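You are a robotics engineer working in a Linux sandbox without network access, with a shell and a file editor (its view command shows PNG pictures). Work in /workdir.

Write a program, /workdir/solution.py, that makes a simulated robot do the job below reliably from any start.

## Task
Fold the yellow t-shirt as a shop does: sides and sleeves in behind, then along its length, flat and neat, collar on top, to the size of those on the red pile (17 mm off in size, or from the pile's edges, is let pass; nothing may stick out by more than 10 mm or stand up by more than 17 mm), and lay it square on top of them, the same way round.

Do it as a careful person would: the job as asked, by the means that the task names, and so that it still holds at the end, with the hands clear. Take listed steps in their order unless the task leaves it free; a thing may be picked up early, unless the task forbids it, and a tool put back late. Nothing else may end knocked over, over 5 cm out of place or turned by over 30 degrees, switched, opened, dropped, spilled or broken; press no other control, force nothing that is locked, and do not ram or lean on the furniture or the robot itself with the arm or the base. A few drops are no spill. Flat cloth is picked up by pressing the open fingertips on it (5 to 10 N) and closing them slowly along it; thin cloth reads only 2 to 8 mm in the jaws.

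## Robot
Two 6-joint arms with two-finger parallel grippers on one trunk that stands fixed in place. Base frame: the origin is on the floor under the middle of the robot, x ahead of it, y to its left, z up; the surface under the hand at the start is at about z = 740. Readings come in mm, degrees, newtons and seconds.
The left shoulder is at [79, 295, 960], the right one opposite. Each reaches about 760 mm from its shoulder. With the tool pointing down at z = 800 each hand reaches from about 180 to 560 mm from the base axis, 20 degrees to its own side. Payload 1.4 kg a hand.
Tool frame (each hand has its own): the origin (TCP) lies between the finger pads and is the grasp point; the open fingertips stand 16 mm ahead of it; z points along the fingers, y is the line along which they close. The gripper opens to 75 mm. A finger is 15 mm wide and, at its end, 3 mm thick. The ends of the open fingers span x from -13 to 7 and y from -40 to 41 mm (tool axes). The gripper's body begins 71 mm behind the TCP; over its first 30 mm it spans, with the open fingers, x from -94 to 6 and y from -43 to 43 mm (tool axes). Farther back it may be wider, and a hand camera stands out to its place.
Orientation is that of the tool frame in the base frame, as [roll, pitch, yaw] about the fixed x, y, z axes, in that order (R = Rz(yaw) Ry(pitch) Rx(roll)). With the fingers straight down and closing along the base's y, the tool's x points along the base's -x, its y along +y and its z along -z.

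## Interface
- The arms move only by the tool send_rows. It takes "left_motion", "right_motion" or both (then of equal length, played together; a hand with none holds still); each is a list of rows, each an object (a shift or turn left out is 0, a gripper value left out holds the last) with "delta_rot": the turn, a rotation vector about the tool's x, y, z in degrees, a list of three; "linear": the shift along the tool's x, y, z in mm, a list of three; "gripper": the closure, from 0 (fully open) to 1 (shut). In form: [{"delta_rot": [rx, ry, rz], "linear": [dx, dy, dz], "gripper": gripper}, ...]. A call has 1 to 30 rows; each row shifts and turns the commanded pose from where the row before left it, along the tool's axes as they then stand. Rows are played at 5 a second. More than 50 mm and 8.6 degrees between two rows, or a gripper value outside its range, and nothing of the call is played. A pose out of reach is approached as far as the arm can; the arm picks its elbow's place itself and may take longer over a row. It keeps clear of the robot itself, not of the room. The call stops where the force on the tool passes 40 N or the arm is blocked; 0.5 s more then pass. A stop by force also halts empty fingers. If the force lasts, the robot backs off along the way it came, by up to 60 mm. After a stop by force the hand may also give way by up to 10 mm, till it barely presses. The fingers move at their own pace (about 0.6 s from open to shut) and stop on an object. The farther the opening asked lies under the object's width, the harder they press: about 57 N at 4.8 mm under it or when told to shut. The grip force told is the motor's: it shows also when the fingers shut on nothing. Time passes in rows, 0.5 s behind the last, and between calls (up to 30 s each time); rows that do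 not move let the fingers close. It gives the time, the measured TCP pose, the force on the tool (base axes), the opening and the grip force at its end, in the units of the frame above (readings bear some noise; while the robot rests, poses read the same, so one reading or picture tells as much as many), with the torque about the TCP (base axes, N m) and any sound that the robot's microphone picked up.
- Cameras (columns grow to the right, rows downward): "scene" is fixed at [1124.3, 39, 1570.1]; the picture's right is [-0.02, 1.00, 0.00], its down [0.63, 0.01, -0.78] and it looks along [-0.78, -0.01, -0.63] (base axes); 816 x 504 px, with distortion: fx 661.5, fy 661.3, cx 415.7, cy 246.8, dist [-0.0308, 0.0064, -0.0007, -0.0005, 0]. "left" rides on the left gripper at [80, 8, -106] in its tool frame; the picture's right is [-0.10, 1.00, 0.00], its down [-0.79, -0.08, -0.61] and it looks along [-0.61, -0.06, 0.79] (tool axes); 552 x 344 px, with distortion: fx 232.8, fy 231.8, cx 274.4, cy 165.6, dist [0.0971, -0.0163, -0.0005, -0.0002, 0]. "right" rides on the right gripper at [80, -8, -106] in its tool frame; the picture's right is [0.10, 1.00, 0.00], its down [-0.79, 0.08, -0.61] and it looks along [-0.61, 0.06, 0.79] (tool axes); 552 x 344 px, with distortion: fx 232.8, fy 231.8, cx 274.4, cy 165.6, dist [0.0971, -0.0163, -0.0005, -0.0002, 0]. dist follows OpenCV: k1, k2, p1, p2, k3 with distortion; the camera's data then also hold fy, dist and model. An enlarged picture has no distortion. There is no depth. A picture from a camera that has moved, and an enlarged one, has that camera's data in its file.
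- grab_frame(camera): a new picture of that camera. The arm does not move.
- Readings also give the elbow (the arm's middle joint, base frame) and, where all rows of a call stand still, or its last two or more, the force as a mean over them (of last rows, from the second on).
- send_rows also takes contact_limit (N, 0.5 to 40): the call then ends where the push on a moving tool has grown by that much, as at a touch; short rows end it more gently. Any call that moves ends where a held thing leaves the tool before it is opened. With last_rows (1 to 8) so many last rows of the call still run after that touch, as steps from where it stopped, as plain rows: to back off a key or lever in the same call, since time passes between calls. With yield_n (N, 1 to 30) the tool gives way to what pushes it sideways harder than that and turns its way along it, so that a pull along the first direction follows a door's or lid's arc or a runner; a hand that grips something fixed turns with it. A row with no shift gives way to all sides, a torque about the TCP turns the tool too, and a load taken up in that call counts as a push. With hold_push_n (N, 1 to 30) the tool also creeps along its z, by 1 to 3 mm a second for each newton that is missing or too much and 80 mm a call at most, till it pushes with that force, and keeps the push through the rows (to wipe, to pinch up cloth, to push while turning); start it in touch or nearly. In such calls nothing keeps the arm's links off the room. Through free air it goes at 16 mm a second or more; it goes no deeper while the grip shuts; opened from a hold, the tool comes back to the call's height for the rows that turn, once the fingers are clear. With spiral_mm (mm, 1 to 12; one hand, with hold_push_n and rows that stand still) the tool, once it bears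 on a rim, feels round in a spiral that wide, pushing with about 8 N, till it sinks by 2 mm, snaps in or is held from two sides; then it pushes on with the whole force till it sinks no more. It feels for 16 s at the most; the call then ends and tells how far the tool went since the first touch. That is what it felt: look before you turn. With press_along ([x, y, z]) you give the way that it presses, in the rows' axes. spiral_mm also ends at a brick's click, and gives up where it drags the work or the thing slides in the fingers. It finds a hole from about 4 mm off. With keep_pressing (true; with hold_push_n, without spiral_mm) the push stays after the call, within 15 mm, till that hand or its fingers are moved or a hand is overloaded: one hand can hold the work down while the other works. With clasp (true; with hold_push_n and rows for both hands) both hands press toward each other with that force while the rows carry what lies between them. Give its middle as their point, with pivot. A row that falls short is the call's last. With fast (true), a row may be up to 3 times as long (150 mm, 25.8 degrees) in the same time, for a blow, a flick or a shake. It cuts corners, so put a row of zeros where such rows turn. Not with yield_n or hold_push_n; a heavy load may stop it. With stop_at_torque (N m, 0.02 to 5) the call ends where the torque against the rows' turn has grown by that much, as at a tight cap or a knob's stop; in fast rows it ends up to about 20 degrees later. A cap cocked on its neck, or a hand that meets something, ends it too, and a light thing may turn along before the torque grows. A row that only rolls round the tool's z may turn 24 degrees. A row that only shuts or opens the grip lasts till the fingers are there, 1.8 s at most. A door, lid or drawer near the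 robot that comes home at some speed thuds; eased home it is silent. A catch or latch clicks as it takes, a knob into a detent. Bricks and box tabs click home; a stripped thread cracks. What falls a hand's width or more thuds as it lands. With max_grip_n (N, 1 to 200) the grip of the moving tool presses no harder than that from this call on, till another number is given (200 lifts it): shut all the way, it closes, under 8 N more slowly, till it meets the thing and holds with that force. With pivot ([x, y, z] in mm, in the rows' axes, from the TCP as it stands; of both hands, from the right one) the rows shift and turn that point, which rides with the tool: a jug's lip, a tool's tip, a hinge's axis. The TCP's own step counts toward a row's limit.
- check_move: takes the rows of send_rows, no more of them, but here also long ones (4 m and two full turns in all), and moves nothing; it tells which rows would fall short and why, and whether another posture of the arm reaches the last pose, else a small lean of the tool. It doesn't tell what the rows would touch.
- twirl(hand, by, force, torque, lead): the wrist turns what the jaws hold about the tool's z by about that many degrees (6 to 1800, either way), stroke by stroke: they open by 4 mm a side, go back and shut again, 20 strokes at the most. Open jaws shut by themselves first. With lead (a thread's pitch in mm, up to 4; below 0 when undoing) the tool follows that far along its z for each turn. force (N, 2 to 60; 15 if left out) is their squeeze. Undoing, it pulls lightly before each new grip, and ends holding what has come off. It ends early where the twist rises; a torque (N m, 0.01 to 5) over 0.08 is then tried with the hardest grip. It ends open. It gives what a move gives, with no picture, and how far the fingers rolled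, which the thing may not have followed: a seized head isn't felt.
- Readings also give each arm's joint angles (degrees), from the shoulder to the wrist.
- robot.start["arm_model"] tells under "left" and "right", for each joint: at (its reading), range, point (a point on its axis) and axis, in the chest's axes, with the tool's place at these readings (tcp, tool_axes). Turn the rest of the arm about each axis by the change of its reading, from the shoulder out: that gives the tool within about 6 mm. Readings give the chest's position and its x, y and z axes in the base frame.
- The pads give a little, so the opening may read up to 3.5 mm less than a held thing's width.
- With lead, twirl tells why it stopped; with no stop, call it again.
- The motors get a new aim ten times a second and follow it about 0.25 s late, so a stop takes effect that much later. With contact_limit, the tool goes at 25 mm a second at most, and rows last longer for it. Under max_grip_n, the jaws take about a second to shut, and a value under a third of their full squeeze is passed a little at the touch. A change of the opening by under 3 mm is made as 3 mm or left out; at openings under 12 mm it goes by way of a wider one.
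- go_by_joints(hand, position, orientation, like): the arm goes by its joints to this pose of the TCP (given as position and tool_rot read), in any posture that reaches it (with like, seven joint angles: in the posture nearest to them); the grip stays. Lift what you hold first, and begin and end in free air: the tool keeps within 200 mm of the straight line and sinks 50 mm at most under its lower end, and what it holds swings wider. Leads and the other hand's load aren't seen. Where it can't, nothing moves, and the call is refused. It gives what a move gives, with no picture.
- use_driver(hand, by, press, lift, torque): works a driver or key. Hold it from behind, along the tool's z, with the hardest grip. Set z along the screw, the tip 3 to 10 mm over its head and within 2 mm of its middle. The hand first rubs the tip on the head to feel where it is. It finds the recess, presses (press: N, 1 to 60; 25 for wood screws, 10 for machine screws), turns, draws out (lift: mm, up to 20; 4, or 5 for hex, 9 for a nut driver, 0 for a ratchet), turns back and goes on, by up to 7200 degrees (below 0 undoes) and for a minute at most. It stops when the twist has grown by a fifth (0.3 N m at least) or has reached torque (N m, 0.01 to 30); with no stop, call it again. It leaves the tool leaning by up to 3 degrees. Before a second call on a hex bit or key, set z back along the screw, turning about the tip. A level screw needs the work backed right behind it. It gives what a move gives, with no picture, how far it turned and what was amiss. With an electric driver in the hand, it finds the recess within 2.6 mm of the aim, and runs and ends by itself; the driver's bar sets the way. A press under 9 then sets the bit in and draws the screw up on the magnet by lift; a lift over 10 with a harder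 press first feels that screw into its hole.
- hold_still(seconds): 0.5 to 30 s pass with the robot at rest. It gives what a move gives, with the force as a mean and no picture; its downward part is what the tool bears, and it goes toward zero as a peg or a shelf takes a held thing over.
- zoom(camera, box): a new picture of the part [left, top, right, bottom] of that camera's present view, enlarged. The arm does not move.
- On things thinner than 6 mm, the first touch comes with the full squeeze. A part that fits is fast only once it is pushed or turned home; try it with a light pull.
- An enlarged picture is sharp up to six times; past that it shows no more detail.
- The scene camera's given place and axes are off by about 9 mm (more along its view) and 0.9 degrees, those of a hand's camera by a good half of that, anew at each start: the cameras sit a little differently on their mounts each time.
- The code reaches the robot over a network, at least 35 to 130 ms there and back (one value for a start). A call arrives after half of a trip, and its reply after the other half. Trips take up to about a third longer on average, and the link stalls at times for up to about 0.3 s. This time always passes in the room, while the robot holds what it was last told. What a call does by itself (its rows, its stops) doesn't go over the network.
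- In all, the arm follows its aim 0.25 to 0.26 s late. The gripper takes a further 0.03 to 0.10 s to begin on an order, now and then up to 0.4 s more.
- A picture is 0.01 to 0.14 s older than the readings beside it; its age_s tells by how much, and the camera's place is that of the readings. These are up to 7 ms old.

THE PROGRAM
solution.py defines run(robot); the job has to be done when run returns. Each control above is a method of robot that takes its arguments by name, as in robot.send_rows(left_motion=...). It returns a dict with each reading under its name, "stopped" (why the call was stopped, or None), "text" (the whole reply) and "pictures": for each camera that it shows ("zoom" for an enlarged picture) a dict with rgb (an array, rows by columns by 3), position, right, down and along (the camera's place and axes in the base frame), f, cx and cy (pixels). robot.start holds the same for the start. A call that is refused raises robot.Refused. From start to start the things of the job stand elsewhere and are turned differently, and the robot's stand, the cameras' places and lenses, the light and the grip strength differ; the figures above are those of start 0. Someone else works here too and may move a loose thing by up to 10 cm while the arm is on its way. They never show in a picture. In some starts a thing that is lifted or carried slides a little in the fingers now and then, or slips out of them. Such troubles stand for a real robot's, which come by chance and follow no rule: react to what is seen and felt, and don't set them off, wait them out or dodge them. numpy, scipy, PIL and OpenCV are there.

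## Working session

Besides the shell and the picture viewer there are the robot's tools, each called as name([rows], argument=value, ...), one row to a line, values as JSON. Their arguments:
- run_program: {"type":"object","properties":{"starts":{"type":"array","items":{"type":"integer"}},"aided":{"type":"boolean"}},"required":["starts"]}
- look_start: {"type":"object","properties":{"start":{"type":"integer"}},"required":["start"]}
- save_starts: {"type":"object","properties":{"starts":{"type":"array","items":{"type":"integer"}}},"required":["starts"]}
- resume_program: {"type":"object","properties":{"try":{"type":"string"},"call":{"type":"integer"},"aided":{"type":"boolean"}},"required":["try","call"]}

Start 0 reads:
time_s: 0.0
left_position: [331.7, 216.2, 982.9]
left_tool_rot: [179.9, 0.2, -179.9]
left_force: [-0.2, 0.1, 0.6]
left_ft_torque: [0.01, 0.01, -0.02]
left_gripper_width: 75.0
left_grip_force: 0.1
left_joint angles: [14.9, 11.7, 0.0, 91.0, 77.1, 90.2, 15.1]
left_elbow: [131.1, 280.9, 1218.0]
right_position: [270.8, -56.2, 982.6]
right_tool_rot: [179.4, 1.1, 179.9]
right_force: [0.0, 0.1, -0.6]
right_ft_torque: [-0.01, -0.03, -0.05]
right_gripper_width: 75.0
right_grip_force: 0.0
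right_joint angles: [43.9, 16.6, 0.0, 84.8, 77.4, 90.3, 44.0]
right_elbow: [128.9, -234.1, 1213.2]
chest position: [-0.0, -0.0, 959.9]
chest axes: [[1.0, 0.0002, 0.0], [-0.0002, 1.0, 0.0], [0.0, 0.0, 1.0]]
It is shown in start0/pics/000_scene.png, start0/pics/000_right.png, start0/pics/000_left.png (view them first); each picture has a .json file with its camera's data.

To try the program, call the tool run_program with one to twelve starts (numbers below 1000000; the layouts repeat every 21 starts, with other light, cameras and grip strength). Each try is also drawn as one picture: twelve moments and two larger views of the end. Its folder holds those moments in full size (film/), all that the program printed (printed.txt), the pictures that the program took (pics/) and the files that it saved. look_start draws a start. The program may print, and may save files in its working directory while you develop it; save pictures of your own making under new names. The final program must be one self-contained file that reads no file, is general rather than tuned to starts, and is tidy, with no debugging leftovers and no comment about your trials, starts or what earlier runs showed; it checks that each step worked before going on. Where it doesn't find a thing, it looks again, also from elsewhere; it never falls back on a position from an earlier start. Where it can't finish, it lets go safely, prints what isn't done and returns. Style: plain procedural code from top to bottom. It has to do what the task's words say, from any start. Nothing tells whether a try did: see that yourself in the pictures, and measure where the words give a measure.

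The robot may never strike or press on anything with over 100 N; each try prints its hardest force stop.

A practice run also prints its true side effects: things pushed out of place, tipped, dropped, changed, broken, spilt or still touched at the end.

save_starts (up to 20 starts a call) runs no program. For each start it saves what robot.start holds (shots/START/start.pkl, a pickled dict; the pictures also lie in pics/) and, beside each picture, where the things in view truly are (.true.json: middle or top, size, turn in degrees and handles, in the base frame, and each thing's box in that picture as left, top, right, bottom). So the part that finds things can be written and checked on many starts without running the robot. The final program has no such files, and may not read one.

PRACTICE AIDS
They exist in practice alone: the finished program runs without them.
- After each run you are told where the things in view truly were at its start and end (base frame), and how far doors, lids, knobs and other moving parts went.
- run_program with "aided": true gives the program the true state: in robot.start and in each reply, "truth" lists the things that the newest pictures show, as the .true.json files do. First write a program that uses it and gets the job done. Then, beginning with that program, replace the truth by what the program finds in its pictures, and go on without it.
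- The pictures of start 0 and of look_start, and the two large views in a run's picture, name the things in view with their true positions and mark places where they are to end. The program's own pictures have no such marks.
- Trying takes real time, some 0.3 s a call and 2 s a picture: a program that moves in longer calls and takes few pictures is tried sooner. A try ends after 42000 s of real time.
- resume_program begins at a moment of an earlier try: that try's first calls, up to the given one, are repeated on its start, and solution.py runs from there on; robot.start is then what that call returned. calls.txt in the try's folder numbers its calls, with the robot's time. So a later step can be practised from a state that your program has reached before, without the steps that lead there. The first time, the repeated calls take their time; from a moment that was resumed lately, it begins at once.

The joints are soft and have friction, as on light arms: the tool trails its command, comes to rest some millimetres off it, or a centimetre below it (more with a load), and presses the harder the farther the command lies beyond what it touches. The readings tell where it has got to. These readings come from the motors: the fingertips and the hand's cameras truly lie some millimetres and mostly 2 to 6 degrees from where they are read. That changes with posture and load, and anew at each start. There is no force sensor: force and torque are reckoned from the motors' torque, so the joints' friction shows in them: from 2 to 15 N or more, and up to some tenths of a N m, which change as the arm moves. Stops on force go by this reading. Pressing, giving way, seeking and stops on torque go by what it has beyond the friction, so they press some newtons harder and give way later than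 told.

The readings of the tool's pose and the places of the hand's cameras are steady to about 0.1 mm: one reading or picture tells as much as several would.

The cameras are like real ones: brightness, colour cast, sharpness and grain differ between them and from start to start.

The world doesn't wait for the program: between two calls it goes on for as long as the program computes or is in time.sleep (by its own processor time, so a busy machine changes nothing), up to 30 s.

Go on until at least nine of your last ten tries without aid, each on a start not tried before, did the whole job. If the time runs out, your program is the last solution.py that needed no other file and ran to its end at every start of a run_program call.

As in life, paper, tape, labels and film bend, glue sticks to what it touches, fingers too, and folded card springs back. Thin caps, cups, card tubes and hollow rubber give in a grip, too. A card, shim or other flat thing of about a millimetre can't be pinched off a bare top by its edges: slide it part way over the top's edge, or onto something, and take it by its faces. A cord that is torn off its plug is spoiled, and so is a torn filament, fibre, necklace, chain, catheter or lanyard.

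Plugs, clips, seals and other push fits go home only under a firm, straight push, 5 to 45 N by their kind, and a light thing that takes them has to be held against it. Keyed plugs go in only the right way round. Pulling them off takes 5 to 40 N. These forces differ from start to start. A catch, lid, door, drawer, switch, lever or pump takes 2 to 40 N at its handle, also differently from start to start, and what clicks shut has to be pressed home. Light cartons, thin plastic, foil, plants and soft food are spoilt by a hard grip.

```bash
cd /workdir; ls -laR . | head -50; cat start0/pics/*.json; nproc; free -g; python3 -V
```

```text
.:
total 16
drwxr-xr-x  4 agent agent 4096 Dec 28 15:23 .
drwxr-xr-x 22 root  root  4096 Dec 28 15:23 ..
drwxr-xr-x  2 agent agent 4096 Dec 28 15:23 pics
drwxr-xr-x  3 agent agent 4096 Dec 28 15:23 start0

./pics:
total 8
drwxr-xr-x 2 agent agent 4096 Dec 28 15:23 .
drwxr-xr-x 4 agent agent 4096 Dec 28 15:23 ..

./start0:
total 12
drwxr-xr-x 3 agent agent 4096 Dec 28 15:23 .
drwxr-xr-x 4 agent agent 4096 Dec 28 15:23 ..
drwxr-xr-x 2 agent agent 4096 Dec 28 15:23 pics

./start0/pics:
total 1036
drwxr-xr-x 2 agent agent   4096 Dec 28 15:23 .
drwxr-xr-x 3 agent agent   4096 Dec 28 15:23 ..
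-rw-r--r-- 1 agent agent    276 Jan  1  1970 000_left.json
-rw-r--r-- 1 agent agent 210123 Jan  1  1970 000_left.png
-rw-r--r-- 1 agent agent    274 Jan  1  1970 000_right.json
-rw-r--r-- 1 agent agent 245840 Jan  1  1970 000_right.png
-rw-r--r-- 1 agent agent    276 Jan  1  1970 000_scene.json
-rw-r--r-- 1 agent agent 575712 Jan  1  1970 000_scene.png
{"position": [251.3, 223.8, 1089.4], "right": [0.0956, 0.9954, 0.0025], "down": [0.7854, -0.077, 0.6142], "along": [0.6116, -0.0567, -0.7892], "f": 232.8, "cx": 274.4, "cy": 165.6, "fy": 231.8, "dist": [0.0971, -0.0163, -0.0005, -0.0002, 0], "model": "radial", "age_s": 0.134}{"position": [189.3, -65.3, 1087.3], "right": [-0.0955, 0.9954, 0.0092], "down": [0.7759, 0.0686, 0.6272], "along": [0.6237, 0.067, -0.7789], "f": 232.8, "cx": 274.4, "cy": 165.6, "fy": 231.8, "dist": [0.0971, -0.0163, -0.0005, -0.0002, 0], "model": "radial", "age_s": 0.13}{"position": [1124.3, 39.0, 1570.1], "right": [-0.0181, 0.9998, 0.0], "down": [0.6295, 0.0114, -0.7769], "along": [-0.7768, -0.0141, -0.6296], "f": 661.5, "cx": 415.7, "cy": 246.8, "fy": 661.3, "dist": [-0.0308, 0.0064, -0.0007, -0.0005, 0], "model": "radial", "age_s": 0.123}2
               total        used        free      shared  buff/cache   available
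Mem:               3           0           3           0           0           3
Swap:              0           0           0
Python 3.13.15
```

View /workdir/start0/pics/000_scene.png

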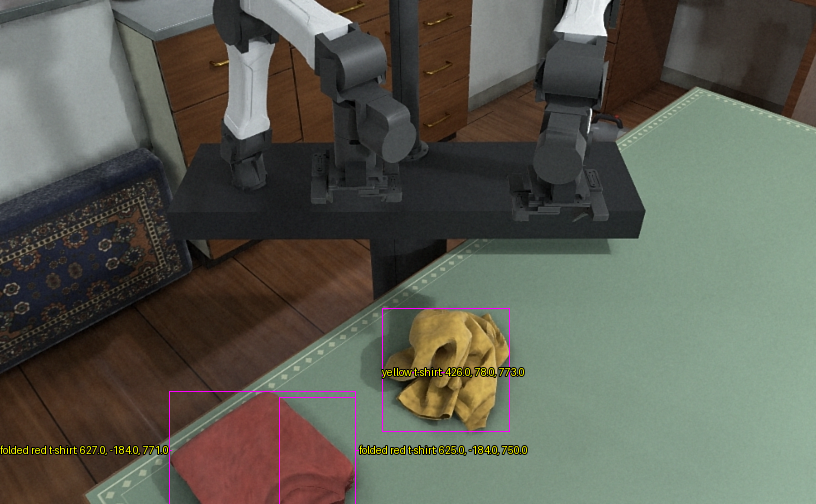

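View /workdir/start0/pics/000_right.png

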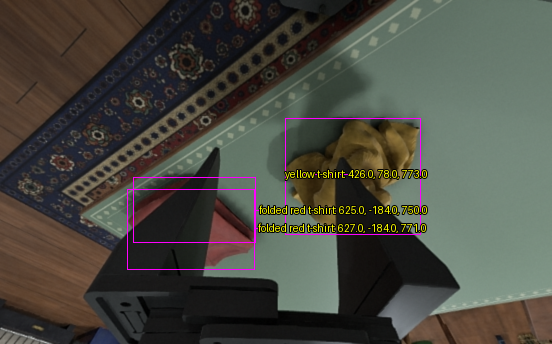

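View /workdir/start0/pics/000_left.png

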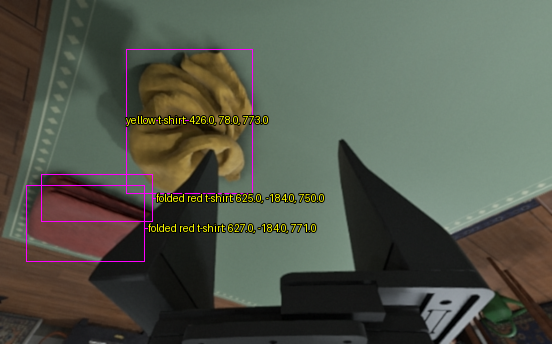

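save_starts(starts=[0,1,2,3,4,5,6,7,8,9,10,11,12,13,14,15,16,17,18,19])

```text
shots/0: start.pkl, pics/000_scene.true.json, pics/000_right.true.json, pics/000_left.true.json
shots/1: start.pkl, pics/000_scene.true.json, pics/000_right.true.json, pics/000_left.true.json
shots/2: start.pkl, pics/000_scene.true.json, pics/000_right.true.json, pics/000_left.true.json
shots/3: start.pkl, pics/000_scene.true.json, pics/000_right.true.json, pics/000_left.true.json
shots/4: start.pkl, pics/000_scene.true.json, pics/000_right.true.json, pics/000_left.true.json
shots/5: start.pkl, pics/000_scene.true.json, pics/000_right.true.json, pics/000_left.true.json
shots/6: start.pkl, pics/000_scene.true.json, pics/000_right.true.json, pics/000_left.true.json
shots/7: start.pkl, pics/000_scene.true.json, pics/000_right.true.json, pics/000_left.true.json
shots/8: start.pkl, pics/000_scene.true.json, pics/000_right.true.json, pics/000_left.true.json
shots/9: start.pkl, pics/000_scene.true.json, pics/000_right.true.json, pics/000_left.true.json
shots/10: start.pkl, pics/000_scene.true.json, pics/000_right.true.json, pics/000_left.true.json
shots/11: start.pkl, pics/000_scene.true.json, pics/000_right.true.json, pics/000_left.true.json
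shots/12: start.pkl, pics/000_scene.true.json, pics/000_right.true.json, pics/000_left.true.json
shots/13: start.pkl, pics/000_scene.true.json, pics/000_right.true.json, pics/000_left.true.json
shots/14: start.pkl, pics/000_scene.true.json, pics/000_right.true.json, pics/000_left.true.json
shots/15: start.pkl, pics/000_scene.true.json, pics/000_right.true.json, pics/000_left.true.json
shots/16: start.pkl, pics/000_scene.true.json, pics/000_right.true.json, pics/000_left.true.json
shots/17: start.pkl, pics/000_scene.true.json, pics/000_right.true.json, pics/000_left.true.json
shots/18: start.pkl, pics/000_scene.true.json, pics/000_right.true.json, pics/000_left.true.json
shots/19: start.pkl, pics/000_scene.true.json, pics/000_right.true.json, pics/000_left.true.json
```

look_start(start=1)

```text
time_s: 0.0
left_position: [264.7, 63.6, 983.5]
left_tool_rot: [-179.5, -0.2, 179.7]
left_force: [0.7, 0.4, -0.2]
left_ft_torque: [0.0, 0.0, 0.01]
left_gripper_width: 75.0
left_grip_force: 0.0
left_joint angles: [43.3, 15.4, 0.0, 86.3, 78.1, 89.5, 43.1]
left_elbow: [125.9, 238.0, 1214.0]
right_position: [291.7, -162.9, 983.0]
right_tool_rot: [179.4, 0.2, 179.9]
right_force: [-0.1, 0.1, -0.7]
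right_ft_torque: [0.0, 0.01, 0.0]
right_gripper_width: 75.0
right_grip_force: 0.0
right_joint angles: [26.2, 7.4, 0.0, 96.0, 76.2, 89.6, 26.3]
right_elbow: [107.9, -276.0, 1222.1]
chest position: [-0.0, 0.0, 960.1]
chest axes: [[1.0, -0.0004, 0.0], [0.0004, 1.0, 0.0], [0.0, 0.0, 1.0]]
pictures: runs/002_start1/pics/000_scene.png, runs/002_start1/pics/000_right.png, runs/002_start1/pics/000_left.png
```

```bash
cd /workdir; ls -R shots/0 runs; cat shots/0/pics/000_scene.true.json; python3 -c "
import pickle
d=pickle.load(open('shots/0/start.pkl','rb'))
for k,v in d.items():
    if k=='pictures':
        for c,p in v.items(): print(c,{a:(b if a!='rgb' else b.shape) for a,b in p.items()})
    else: print(k,':',v)
"; pip list 2>/dev/null; which gcc g++ cc clang
```

```text
runs:
002_start1

runs/002_start1:
pics

runs/002_start1/pics:
000_left.json
000_left.png
000_right.json
000_right.png
000_scene.json
000_scene.png

shots/0:
pics
start.pkl

shots/0/pics:
000_left.json
000_left.png
000_left.true.json
000_right.json
000_right.png
000_right.true.json
000_scene.json
000_scene.png
000_scene.true.json
{"time_s": 0.0, "things": [{"name": "yellow t-shirt", "centre": [426.0, 78.0, 773.0], "corners": [[492.0, -9.0, 748.0], [539.0, 125.0, 742.0], [317.0, 147.0, 746.0], [324.0, 51.0, 741.0]], "top_z": 857.0, "own_corners": [[365.0, 58.0, 741.0], [403.0, 64.0, 741.0], [486.0, 2.0, 741.0], [349.0, 131.0, 741.0]], "lies_open": 0.22, "neck": [521.0, 102.0, 741.0], "box": [382, 308, 509, 431]}, {"name": "folded red t-shirt", "centre": [627.0, -184.0, 771.0], "size": [189.0, 229.0, 21.0], "yaw": -46.0, "tilt": 0, "foot_top_z": [761.0, 782.0], "box": [169, 391, 355, 508]}, {"name": "folded red t-shirt", "centre": [625.0, -184.0, 750.0], "size": [189.0, 229.0, 21.0], "yaw": -48.0, "tilt":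 0, "foot_top_z": [738.0, 762.0], "box": [279, 397, 355, 508]}]}stopped : None
text : time_s: 0.0
left_position: [331.7, 216.2, 982.9]
left_tool_rot: [179.9, 0.2, -179.9]
left_force: [-0.2, 0.1, 0.6]
left_ft_torque: [0.01, 0.01, -0.02]
left_gripper_width: 75.0
left_grip_force: 0.1
left_joint angles: [14.9, 11.7, 0.0, 91.0, 77.1, 90.2, 15.1]
left_elbow: [131.1, 280.9, 1218.0]
right_position: [270.8, -56.2, 982.6]
right_tool_rot: [179.4, 1.1, 179.9]
right_force: [0.0, 0.1, -0.6]
right_ft_torque: [-0.01, -0.03, -0.05]
right_gripper_width: 75.0
right_grip_force: 0.0
right_joint angles: [43.9, 16.6, 0.0, 84.8, 77.4, 90.3, 44.0]
right_elbow: [128.9, -234.1, 1213.2]
chest position: [-0.0, -0.0, 959.9]
chest axes: [[1.0, 0.0002, 0.0], [-0.0002, 1.0, 0.0], [0.0, 0.0, 1.0]]
time_s : 0.0
left_position : [331.7, 216.2, 982.9]
left_tool_rot : [179.9, 0.2, -179.9]
left_force : [-0.2, 0.1, 0.6]
left_ft_torque : [0.01, 0.01, -0.02]
left_gripper_width : 75.0
left_grip_force : 0.1
left_joint angles : [14.9, 11.7, 0.0, 91.0, 77.1, 90.2, 15.1]
left_elbow : [131.1, 280.9, 1218.0]
right_position : [270.8, -56.2, 982.6]
right_tool_rot : [179.4, 1.1, 179.9]
right_force : [0.0, 0.1, -0.6]
right_ft_torque : [-0.01, -0.03, -0.05]
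right_gripper_width : 75.0
right_grip_force : 0.0
right_joint angles : [43.9, 16.6, 0.0, 84.8, 77.4, 90.3, 44.0]
right_elbow : [128.9, -234.1, 1213.2]
chest position : [-0.0, -0.0, 959.9]
chest axes : [[1.0, 0.0002, 0.0], [-0.0002, 1.0, 0.0], [0.0, 0.0, 1.0]]
scene {'position': array([1124.3,   39. , 1570.1]), 'right': array([-0.0181,  0.9998,  0.    ]), 'down': array([ 0.6295,  0.0114, -0.7769]), 'along': array([-0.7768, -0.0141, -0.6296]), 'f': 661.5, 'cx': 415.7, 'cy': 246.8, 'fy': 661.3, 'dist': array([-0.0308,  0.0064, -0.0007, -0.0005,  0.    ]), 'model': 'radial', 'age_s': 0.123, 'rgb': (504, 816, 3)}
right {'position': array([ 189.3,  -65.3, 1087.3]), 'right': array([-0.0955,  0.9954,  0.0092]), 'down': array([0.7759, 0.0686, 0.6272]), 'along': array([ 0.6237,  0.067 , -0.7789]), 'f': 232.8, 'cx': 274.4, 'cy': 165.6, 'fy': 231.8, 'dist': array([ 0.0971, -0.0163, -0.0005, -0.0002,  0.    ]), 'model': 'radial', 'age_s': 0.13, 'rgb': (344, 552, 3)}
left {'position': array([ 251.3,  223.8, 1089.4]), 'right': array([0.0956, 0.9954, 0.0025]), 'down': array([ 0.7854, -0.077 ,  0.6142]), 'along': array([ 0.6116, -0.0567, -0.7892]), 'f': 232.8, 'cx': 274.4, 'cy': 165.6, 'fy': 231.8, 'dist': array([ 0.0971, -0.0163, -0.0005, -0.0002,  0.    ]), 'model': 'radial', 'age_s': 0.134, 'rgb': (344, 552, 3)}
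arm_model : {'left': {'at': [14.94, 11.72, 0.0, 90.96, 77.13, 90.18, 15.05], 'range': [[-148.0, 173.0], [-88.0, 118.0], [0.0, 0.0], [2.0, 175.0], [-88.0, 88.0], [2.0, 178.0], [-118.0, 118.0]], 'point': [[60.0, 300.0, -40.9], [79.3, 294.8, 0.0], [79.3, 294.8, 0.0], [131.1, 281.0, 258.5], [374.8, 216.0, 263.2], [413.2, 205.7, 189.4], [375.2, 216.0, 153.9]], 'axis': [[0.0, 0.0, -1.0], [0.2579, 0.9662, 0.0], [0.0, 0.0, 0.0], [0.2579, 0.9662, 0.0], [0.2579, 0.9662, 0.0], [0.9662, -0.2579, 0.0033], [-0.004, -0.0021, 1.0]], 'slides': [False, False, False, False, False, False, False], 'tcp': [331.7, 216.2, 22.8], 'tool_axes': [[-1.0, -0.0019, -0.004], [-0.0019, 1.0, 0.0021], [0.004, 0.0021, -1.0]]}, 'right': {'at': [43.87, 16.57, 0.0, 84.76, 77.42, 90.32, 43.98], 'range': [[-148.0, 173.0], [-88.0, 118.0], [0.0, 0.0], [2.0, 175.0], [-88.0, 88.0], [2.0, 178.0], [-118.0, 118.0]], 'point': [[60.0, -300.0, -40.9], [74.4, -286.1, 0.0], [74.4, -286.1, 0.0], [128.7, -233.9, 253.0], [310.4, -59.3, 263.7], [340.0, -30.8, 190.6], [312.2, -57.8, 154.4]], 'axis': [[0.0, 0.0, 1.0], [-0.693, 0.7209, 0.0], [0.0, 0.0, 0.0], [-0.693, 0.7209, 0.0], [-0.693, 0.7209, 0.0], [-0.7208, -0.6928, -0.0217], [0.0194, 0.0111, -0.9998]], 'slides': [False, False, False, False, False, False, False], 'tcp': [270.8, -56.3, 22.6], 'tool_axes': [[-0.9998, 0.0022, -0.0194], [0.002, 0.9999, 0.0111], [0.0194, 0.0111, -0.9998]]}}which: no gcc in (/usr/local/sbin:/usr/local/bin:/usr/sbin:/usr/bin:/sbin:/bin)
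which: no g++ in (/usr/local/sbin:/usr/local/bin:/usr/sbin:/usr/bin:/sbin:/bin)
which: no cc in (/usr/local/sbin:/usr/local/bin:/usr/sbin:/usr/bin:/sbin:/bin)
which: no clang in (/usr/local/sbin:/usr/local/bin:/usr/sbin:/usr/bin:/sbin:/bin)
```

save_starts(starts=[20,21,22,23,24,25,26,27,28,29,30,31,32,33,34,35,36,37,38,39])

```text
shots/20: start.pkl, pics/000_scene.true.json, pics/000_right.true.json, pics/000_left.true.json
shots/21: start.pkl, pics/000_scene.true.json, pics/000_right.true.json, pics/000_left.true.json
shots/22: start.pkl, pics/000_scene.true.json, pics/000_right.true.json, pics/000_left.true.json
shots/23: start.pkl, pics/000_scene.true.json, pics/000_right.true.json, pics/000_left.true.json
shots/24: start.pkl, pics/000_scene.true.json, pics/000_right.true.json, pics/000_left.true.json
shots/25: start.pkl, pics/000_scene.true.json, pics/000_right.true.json, pics/000_left.true.json
shots/26: start.pkl, pics/000_scene.true.json, pics/000_right.true.json, pics/000_left.true.json
shots/27: start.pkl, pics/000_scene.true.json, pics/000_right.true.json, pics/000_left.true.json
shots/28: start.pkl, pics/000_scene.true.json, pics/000_right.true.json, pics/000_left.true.json
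shots/29: start.pkl, pics/000_scene.true.json, pics/000_right.true.json, pics/000_left.true.json
shots/30: start.pkl, pics/000_scene.true.json, pics/000_right.true.json, pics/000_left.true.json
shots/31: start.pkl, pics/000_scene.true.json, pics/000_right.true.json, pics/000_left.true.json
shots/32: start.pkl, pics/000_scene.true.json, pics/000_right.true.json, pics/000_left.true.json
shots/33: start.pkl, pics/000_scene.true.json, pics/000_right.true.json, pics/000_left.true.json
shots/34: start.pkl, pics/000_scene.true.json, pics/000_right.true.json, pics/000_left.true.json
shots/35: start.pkl, pics/000_scene.true.json, pics/000_right.true.json, pics/000_left.true.json
shots/36: start.pkl, pics/000_scene.true.json, pics/000_right.true.json, pics/000_left.true.json
shots/37: start.pkl, pics/000_scene.true.json, pics/000_right.true.json, pics/000_left.true.json
shots/38: start.pkl, pics/000_scene.true.json, pics/000_right.true.json, pics/000_left.true.json
shots/39: start.pkl, pics/000_scene.true.json, pics/000_right.true.json, pics/000_left.true.json
```

```bash
cd /workdir; mkdir -p view; python3 -c "
import cv2, numpy as np, json, scipy, PIL
print(cv2.__version__, np.__version__, scipy.__version__)
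for part,rng in enumerate([range(0,12),range(12,24)]):
    ims=[]
    for s in rng:
        im=cv2.imread(f'shots/{s}/pics/000_scene.png'); im=cv2.resize(im,(544,336),interpolation=cv2.INTER_AREA)
        cv2.putText(im,str(s),(5,25),0,0.9,(255,255,255),2); ims.append(im)
    cv2.imwrite(f'view/starts{part}.png',np.vstack([np.hstack(ims[i:i+3]) for i in range(0,12,3)]))
for s in range(40):
    t=json.load(open(f'shots/{s}/pics/000_scene.true.json'))['things']
    c=json.load(open(f'shots/{s}/pics/000_scene.json'))
    print(s,c['position'],c['along'],c['f'],[(x['name'][:8],x['centre'],x.get('size'),x.get('yaw'),x.get('lies_open')) for x in t])
"; python3 -c "
import pkgutil
print([m.name for m in pkgutil.iter_modules() if 'site-packages' in str(m.module_finder)])"; lscpu | head -40
```

```text
4.12.0 2.3.5 1.16.1
0 [1124.3, 39.0, 1570.1] [-0.7768, -0.0141, -0.6296] 661.5 [('yellow t', [426.0, 78.0, 773.0], None, None, 0.22), ('folded r', [627.0, -184.0, 771.0], [189.0, 229.0, 21.0], -46.0, None), ('folded r', [625.0, -184.0, 750.0], [189.0, 229.0, 21.0], -48.0, None)]
1 [914.3, -194.6, 1290.8] [-0.8146, 0.1693, -0.5547] 637.8 [('yellow t', [508.0, -76.0, 773.0], None, None, 0.22), ('folded r', [493.0, -376.0, 771.0], [189.0, 229.0, 21.0], -109.0, None), ('folded r', [491.0, -370.0, 750.0], [189.0, 229.0, 21.0], -112.0, None)]
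2 [761.1, 152.3, 1430.7] [-0.6662, -0.1014, -0.7389] 661.5 [('yellow t', [394.0, 143.0, 772.0], None, None, 0.22), ('folded r', [426.0, -261.0, 771.0], [189.0, 229.0, 21.0], -92.0, None), ('folded r', [425.0, -260.0, 750.0], [189.0, 229.0, 21.0], -95.0, None)]
3 [-182.3, -499.7, 1355.8] [0.6652, 0.5354, -0.5205] 661.5 [('yellow t', [465.0, -296.0, 772.0], None, None, 0.22), ('folded r', [268.0, -499.0, 771.0], [189.0, 229.0, 21.0], -131.0, None), ('folded r', [272.0, -495.0, 750.0], [189.0, 229.0, 21.0], -133.0, None)]
4 [1221.9, 203.5, 1537.0] [-0.7854, -0.1565, -0.5989] 661.5 [('yellow t', [561.0, 57.0, 773.0], None, None, 0.22), ('folded r', [441.0, -298.0, 771.0], [189.0, 229.0, 21.0], -76.0, None), ('folded r', [439.0, -289.0, 750.0], [189.0, 229.0, 21.0], -79.0, None)]
5 [848.0, -375.6, 1332.2] [-0.7416, 0.2819, -0.6087] 659.4 [('yellow t', [461.0, -253.0, 773.0], None, None, 0.22), ('folded r', [522.0, -508.0, 771.0], [189.0, 229.0, 21.0], -80.0, None), ('folded r', [522.0, -499.0, 750.0], [189.0, 229.0, 21.0], -82.0, None)]
6 [1045.8, 664.9, 1429.0] [-0.659, -0.5684, -0.4927] 661.5 [('yellow t', [535.0, 56.0, 772.0], None, None, 0.22), ('folded r', [405.0, -262.0, 771.0], [189.0, 229.0, 21.0], -87.0, None), ('folded r', [405.0, -258.0, 750.0], [189.0, 229.0, 21.0], -90.0, None)]
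7 [747.8, 165.6, 1468.5] [-0.5726, -0.2509, -0.7805] 659.4 [('yellow t', [507.0, 12.0, 772.0], None, None, 0.22), ('folded r', [459.0, -360.0, 771.0], [189.0, 229.0, 21.0], -92.0, None), ('folded r', [457.0, -359.0, 750.0], [189.0, 229.0, 21.0], -94.0, None)]
8 [638.7, 361.7, 1454.1] [-0.369, -0.5059, -0.7797] 661.5 [('yellow t', [484.0, 98.0, 772.0], None, None, 0.22), ('folded r', [506.0, -257.0, 771.0], [189.0, 229.0, 21.0], -71.0, None), ('folded r', [504.0, -252.0, 750.0], [189.0, 229.0, 21.0], -73.0, None)]
9 [1181.7, -356.1, 1471.4] [-0.8057, 0.2645, -0.53] 661.5 [('yellow t', [505.0, -5.0, 773.0], None, None, 0.22), ('folded r', [436.0, -361.0, 771.0], [189.0, 229.0, 21.0], -67.0, None), ('folded r', [433.0, -359.0, 750.0], [189.0, 229.0, 21.0], -69.0, None)]
10 [883.9, -141.0, 1344.3] [-0.7609, 0.1767, -0.6243] 634.0 [('yellow t', [513.0, -39.0, 772.0], None, None, 0.22), ('folded r', [399.0, -309.0, 771.0], [189.0, 229.0, 21.0], -76.0, None), ('folded r', [397.0, -300.0, 750.0], [189.0, 229.0, 21.0], -78.0, None)]
11 [801.5, 449.4, 1303.0] [-0.737, -0.3798, -0.5591] 661.5 [('yellow t', [414.0, 140.0, 773.0], None, None, 0.22)]
12 [932.0, -96.3, 1263.9] [-0.8557, 0.0258, -0.5168] 661.5 [('yellow t', [482.0, -128.0, 772.0], None, None, 0.23), ('folded r', [466.0, -403.0, 771.0], [189.0, 229.0, 21.0], -81.0, None), ('folded r', [466.0, -394.0, 750.0], [189.0, 229.0, 21.0], -84.0, None)]
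13 [63.1, -690.0, 1358.0] [0.3653, 0.7186, -0.5918] 616.9 [('yellow t', [377.0, -372.0, 773.0], None, None, 0.22), ('folded r', [116.0, -514.0, 771.0], [189.0, 229.0, 21.0], -146.0, None), ('folded r', [114.0, -513.0, 750.0], [189.0, 229.0, 21.0], -149.0, None)]
14 [883.9, 280.4, 1334.6] [-0.82, -0.0726, -0.5678] 661.5 [('yellow t', [329.0, 418.0, 772.0], None, None, 0.22), ('folded r', [614.0, 161.0, 771.0], [189.0, 229.0, 21.0], -40.0, None), ('folded r', [610.0, 165.0, 750.0], [189.0, 229.0, 21.0], -43.0, None)]
15 [980.8, -35.7, 1288.4] [-0.8366, 0.0976, -0.5391] 661.5 [('yellow t', [546.0, 124.0, 773.0], None, None, 0.22), ('folded r', [548.0, -281.0, 771.0], [189.0, 229.0, 21.0], -94.0, None), ('folded r', [546.0, -281.0, 750.0], [189.0, 229.0, 21.0], -97.0, None)]
16 [43.8, 677.8, 1377.5] [0.3638, -0.6332, -0.6831] 661.5 [('yellow t', [333.0, 381.0, 772.0], None, None, 0.22), ('folded r', [543.0, 71.0, 771.0], [189.0, 229.0, 21.0], -56.0, None), ('folded r', [542.0, 69.0, 750.0], [189.0, 229.0, 21.0], -59.0, None)]
17 [786.1, 75.3, 1364.7] [-0.7504, 0.193, -0.6321] 661.5 [('yellow t', [367.0, 345.0, 773.0], None, None, 0.22), ('folded r', [646.0, 93.0, 771.0], [189.0, 229.0, 21.0], -30.0, None), ('folded r', [639.0, 99.0, 750.0], [189.0, 229.0, 21.0], -33.0, None)]
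18 [147.2, -591.9, 1325.8] [0.369, 0.7363, -0.5672] 661.5 [('yellow t', [433.0, -186.0, 772.0], None, None, 0.22), ('folded r', [469.0, -453.0, 771.0], [189.0, 229.0, 21.0], -58.0, None), ('folded r', [465.0, -455.0, 750.0], [189.0, 229.0, 21.0], -61.0, None)]
19 [861.5, -263.5, 1341.7] [-0.8039, 0.1049, -0.5855] 661.5 [('yellow t', [371.0, -346.0, 773.0], None, None, 0.22), ('folded r', [209.0, -594.0, 771.0], [189.0, 229.0, 21.0], -157.0, None), ('folded r', [214.0, -587.0, 750.0], [189.0, 229.0, 21.0], -160.0, None)]
20 [900.8, -122.9, 1444.0] [-0.6521, -0.0167, -0.758] 644.2 [('yellow t', [606.0, -170.0, 773.0], None, None, 0.22), ('folded r', [469.0, -533.0, 771.0], [189.0, 229.0, 21.0], -81.0, None), ('folded r', [468.0, -524.0, 750.0], [189.0, 229.0, 21.0], -84.0, None)]
21 [690.6, 236.2, 1480.4] [-0.5295, -0.2578, -0.8082] 661.5 [('yellow t', [426.0, 78.0, 773.0], None, None, 0.22), ('folded r', [627.0, -184.0, 771.0], [189.0, 229.0, 21.0], -46.0, None), ('folded r', [625.0, -184.0, 750.0], [189.0, 229.0, 21.0], -48.0, None)]
22 [758.1, -142.3, 1477.4] [-0.5902, 0.138, -0.7954] 635.9 [('yellow t', [508.0, -76.0, 773.0], None, None, 0.22), ('folded r', [493.0, -376.0, 771.0], [189.0, 229.0, 21.0], -109.0, None), ('folded r', [491.0, -370.0, 750.0], [189.0, 229.0, 21.0], -112.0, None)]
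23 [845.2, -53.3, 1343.9] [-0.7829, 0.1245, -0.6096] 661.5 [('yellow t', [394.0, 143.0, 772.0], None, None, 0.22), ('folded r', [426.0, -261.0, 771.0], [189.0, 229.0, 21.0], -92.0, None), ('folded r', [425.0, -260.0, 750.0], [189.0, 229.0, 21.0], -95.0, None)]
24 [849.1, -57.7, 1352.6] [-0.7604, -0.1543, -0.6308] 661.5 [('yellow t', [465.0, -296.0, 772.0], None, None, 0.22), ('folded r', [268.0, -499.0, 771.0], [189.0, 229.0, 21.0], -131.0, None), ('folded r', [272.0, -495.0, 750.0], [189.0, 229.0, 21.0], -133.0, None)]
25 [810.8, 240.1, 1444.0] [-0.5895, -0.2996, -0.7502] 649.5 [('yellow t', [561.0, 57.0, 773.0], None, None, 0.22), ('folded r', [441.0, -298.0, 771.0], [189.0, 229.0, 21.0], -76.0, None), ('folded r', [439.0, -289.0, 750.0], [189.0, 229.0, 21.0], -79.0, None)]
26 [773.6, -89.0, 1456.3] [-0.6374, -0.1213, -0.7609] 661.5 [('yellow t', [461.0, -253.0, 773.0], None, None, 0.22), ('folded r', [522.0, -508.0, 771.0], [189.0, 229.0, 21.0], -80.0, None), ('folded r', [521.0, -499.0, 750.0], [189.0, 229.0, 21.0], -82.0, None)]
27 [788.1, -384.1, 1288.1] [-0.6216, 0.5718, -0.5354] 661.5 [('yellow t', [535.0, 56.0, 772.0], None, None, 0.22), ('folded r', [405.0, -262.0, 771.0], [189.0, 229.0, 21.0], -87.0, None), ('folded r', [405.0, -258.0, 750.0], [189.0, 229.0, 21.0], -90.0, None)]
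28 [583.1, -466.6, 1356.3] [-0.3545, 0.6921, -0.6287] 661.5 [('yellow t', [508.0, 11.0, 772.0], None, None, 0.22), ('folded r', [458.0, -360.0, 771.0], [189.0, 229.0, 21.0], -92.0, None), ('folded r', [457.0, -359.0, 750.0], [189.0, 229.0, 21.0], -94.0, None)]
29 [905.6, -81.6, 1330.5] [-0.7957, 0.1203, -0.5936] 661.5 [('yellow t', [484.0, 98.0, 772.0], None, None, 0.22), ('folded r', [506.0, -257.0, 771.0], [189.0, 229.0, 21.0], -71.0, None), ('folded r', [504.0, -252.0, 750.0], [189.0, 229.0, 21.0], -73.0, None)]
30 [1175.6, -199.2, 1537.0] [-0.7935, 0.1299, -0.5946] 661.5 [('yellow t', [505.0, -5.0, 773.0], None, None, 0.22), ('folded r', [436.0, -361.0, 771.0], [189.0, 229.0, 21.0], -67.0, None), ('folded r', [433.0, -359.0, 750.0], [189.0, 229.0, 21.0], -69.0, None)]
31 [855.7, -64.9, 1397.8] [-0.7179, 0.0838, -0.691] 631.7 [('yellow t', [513.0, -39.0, 772.0], None, None, 0.22), ('folded r', [399.0, -309.0, 771.0], [189.0, 229.0, 21.0], -76.0, None), ('folded r', [397.0, -300.0, 750.0], [189.0, 229.0, 21.0], -78.0, None)]
32 [859.6, 123.7, 1338.0] [-0.7863, 0.0351, -0.6169] 661.5 [('yellow t', [414.0, 140.0, 773.0], None, None, 0.22)]
33 [1030.9, -222.2, 1686.7] [-0.6614, 0.1524, -0.7344] 661.5 [('yellow t', [482.0, -128.0, 772.0], None, None, 0.23), ('folded r', [466.0, -403.0, 771.0], [189.0, 229.0, 21.0], -81.0, None), ('folded r', [466.0, -394.0, 750.0], [189.0, 229.0, 21.0], -84.0, None)]
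34 [903.2, -386.2, 1784.6] [-0.5848, 0.118, -0.8025] 661.5 [('yellow t', [377.0, -372.0, 773.0], None, None, 0.22), ('folded r', [116.0, -514.0, 771.0], [189.0, 229.0, 21.0], -146.0, None), ('folded r', [114.0, -513.0, 750.0], [189.0, 229.0, 21.0], -149.0, None)]
35 [1024.1, -635.8, 1603.6] [-0.5784, 0.586, -0.5676] 661.5 [('yellow t', [329.0, 418.0, 772.0], None, None, 0.22)]
36 [1293.3, 108.6, 1445.1] [-0.8576, -0.0406, -0.5127] 661.5 [('yellow t', [546.0, 124.0, 773.0], None, None, 0.22), ('folded r', [548.0, -281.0, 771.0], [189.0, 229.0, 21.0], -94.0, None), ('folded r', [546.0, -282.0, 750.0], [189.0, 229.0, 21.0], -97.0, None)]
37 [800.8, 109.2, 1366.2] [-0.7783, 0.1577, -0.6078] 661.5 [('yellow t', [332.0, 382.0, 772.0], None, None, 0.22), ('folded r', [543.0, 71.0, 771.0], [189.0, 229.0, 21.0], -56.0, None), ('folded r', [542.0, 69.0, 750.0], [189.0, 229.0, 21.0], -59.0, None)]
38 [870.6, 219.0, 1298.0] [-0.8409, -0.0412, -0.5397] 661.5 [('yellow t', [367.0, 345.0, 773.0], None, None, 0.22), ('folded r', [646.0, 93.0, 771.0], [189.0, 229.0, 21.0], -30.0, None), ('folded r', [639.0, 99.0, 750.0], [189.0, 229.0, 21.0], -33.0, None)]
39 [895.9, -343.3, 1286.5] [-0.7999, 0.2678, -0.5371] 661.5 [('yellow t', [433.0, -186.0, 772.0], None, None, 0.22), ('folded r', [469.0, -453.0, 771.0], [189.0, 229.0, 21.0], -58.0, None), ('folded r', [465.0, -455.0, 750.0], [189.0, 229.0, 21.0], -61.0, None)]
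['OpenGL', 'PIL', 'absl', 'etils', 'fsspec', 'glfw', 'importlib_resources', 'mujoco', 'numpy', 'scipy', 'typing_extensions', 'zipp']bash: lscpu: command not found
```

View /workdir/view/starts0.png

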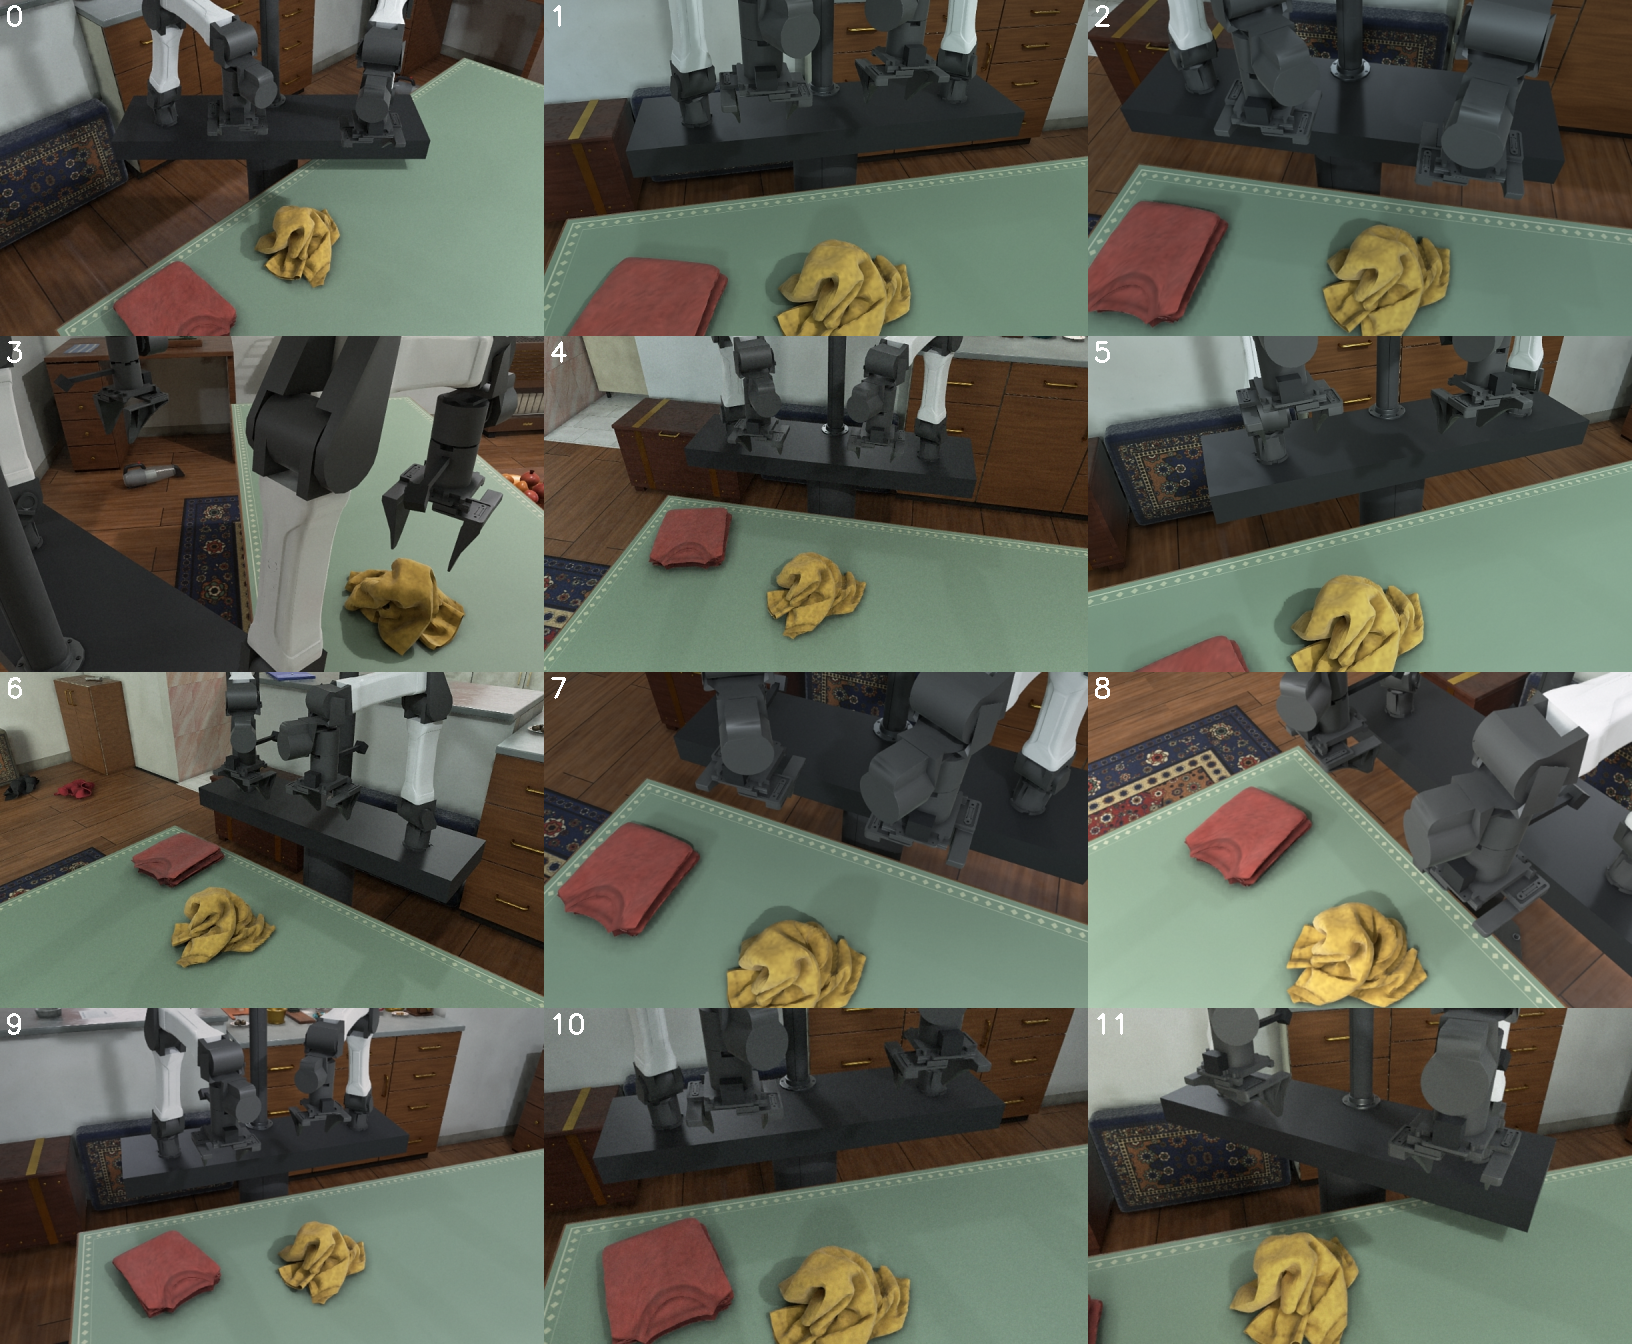

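View /workdir/view/starts1.png

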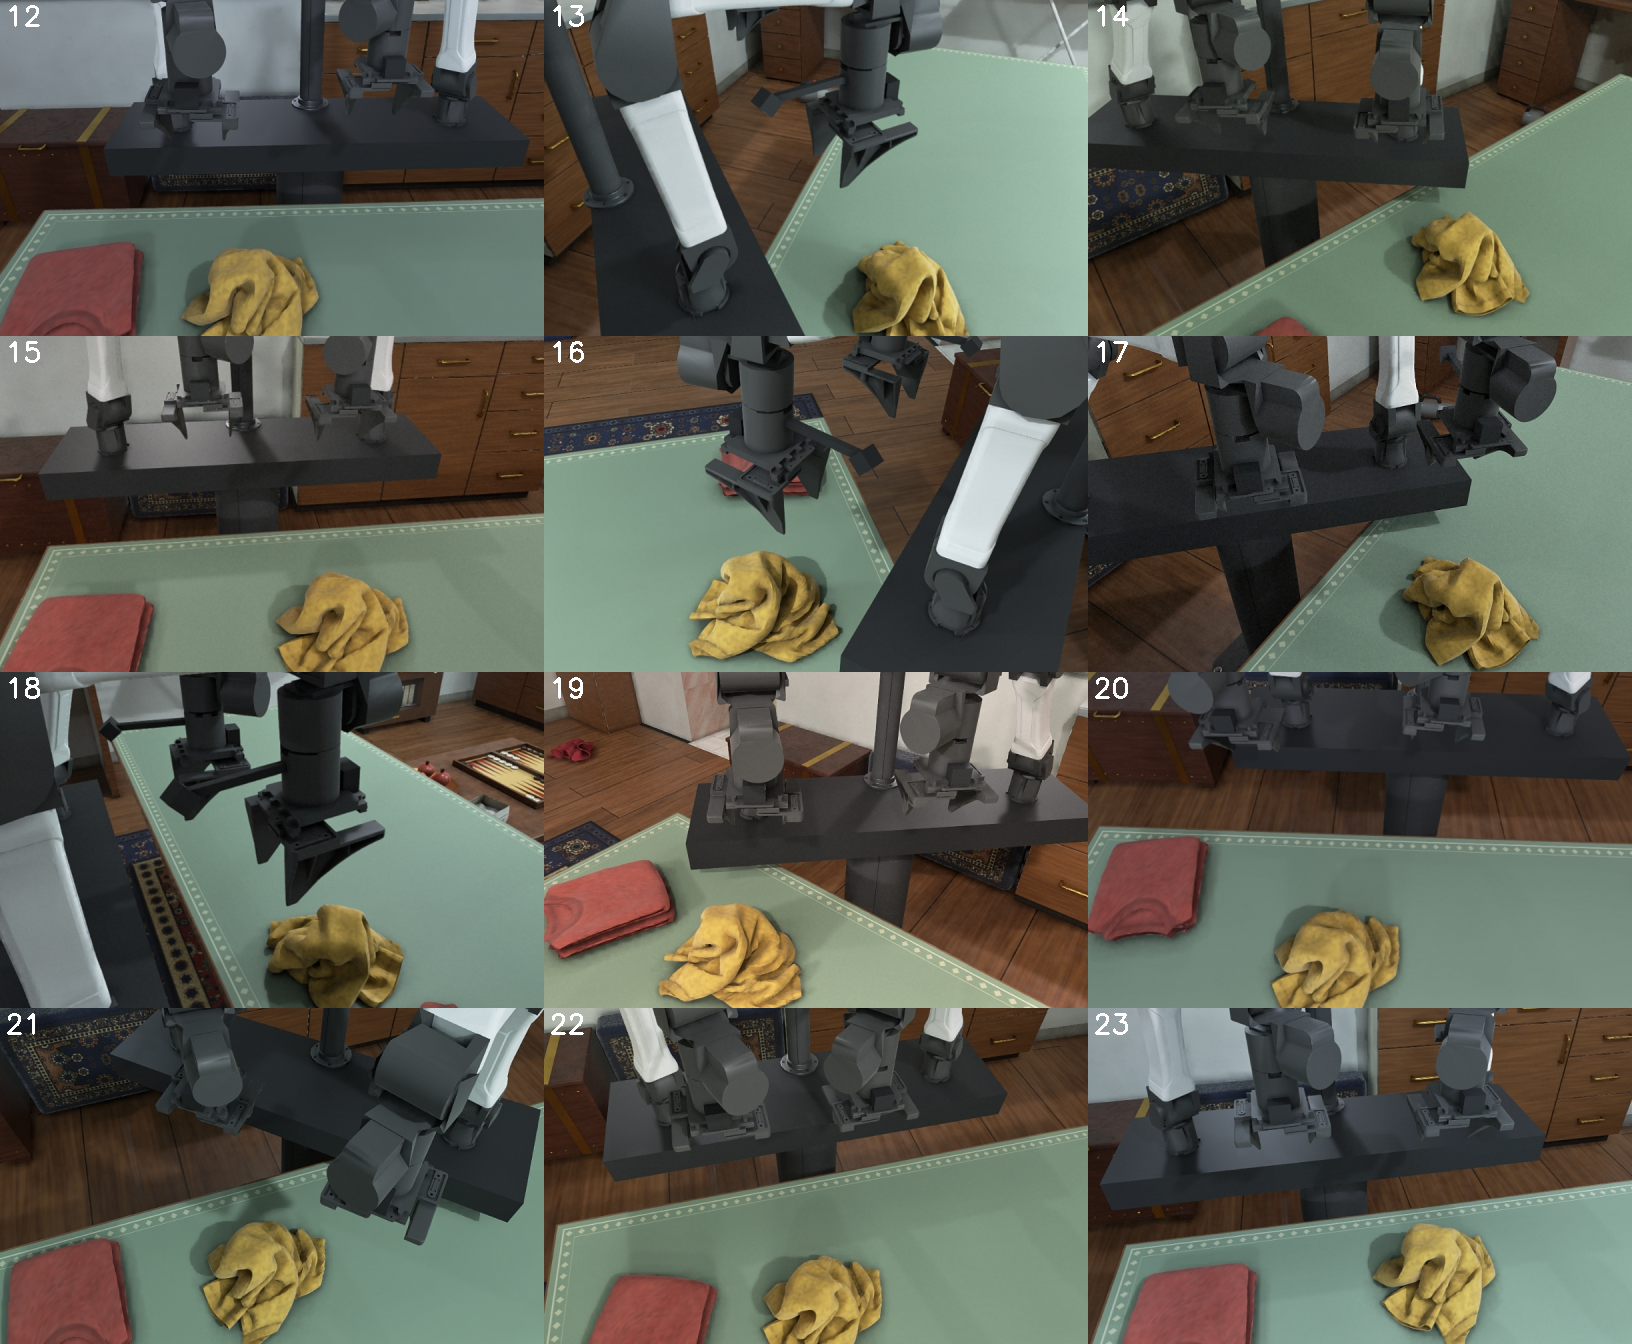

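```bash
cd /workdir; cat > solution.py <<'EOF'
import time, numpy as np, os, sys
def run(robot):
    print(os.getcwd(), sys.version, os.cpu_count())
    print([a for a in dir(robot) if not a.startswith('_')])
    def T(name, **k):
        t=time.time()
        r=getattr(robot,name)(**k)
        print('==',name,'real %.2f'%(time.time()-t), 'pics',{c:p['rgb'].shape for c,p in r.get('pictures',{}).items()}, list(r.keys()))
        print(r['text'])
        if 'truth' in r: print(r['truth'])
        return r
    r=T('zoom',camera='scene',box=[370,300,530,440])
    print({a:b for a,b in r['pictures']['zoom'].items() if a!='rgb'})
    T('zoom',camera='scene',box=[160,380,370,504])
    T('zoom',camera='left',box=[110,40,270,200])
    r=T('zoom',camera='left',box=[0,0,552,344])
    print({a:b for a,b in r['pictures']['zoom'].items() if a!='rgb'})
    T('grab_frame',camera='left')
    T('send_rows',left_motion=[{'linear':[-20,0,0]}]*5)
    T('send_rows',left_motion=[{'linear':[0,0,0]}]*1)
    T('send_rows',left_motion=[{'linear':[0,0,0]}]*1)
    T('send_rows',left_motion=[{'linear':[20,0,0]}]*5)
    T('check_move',left_motion=[{'linear':[-500,0,0]}])
    T('hold_still',seconds=5)
    T('go_by_joints',hand='left',position=[426,78,900],orientation=[180,0,180])
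    T('send_rows',left_motion=[{'linear':[0,0,20]}]*5+[{'gripper':1}])
    T('send_rows',left_motion=[{'linear':[0,0,-30]}]*10)
    T('hold_still',seconds=3)
EOF
```

```text
(no output)
```

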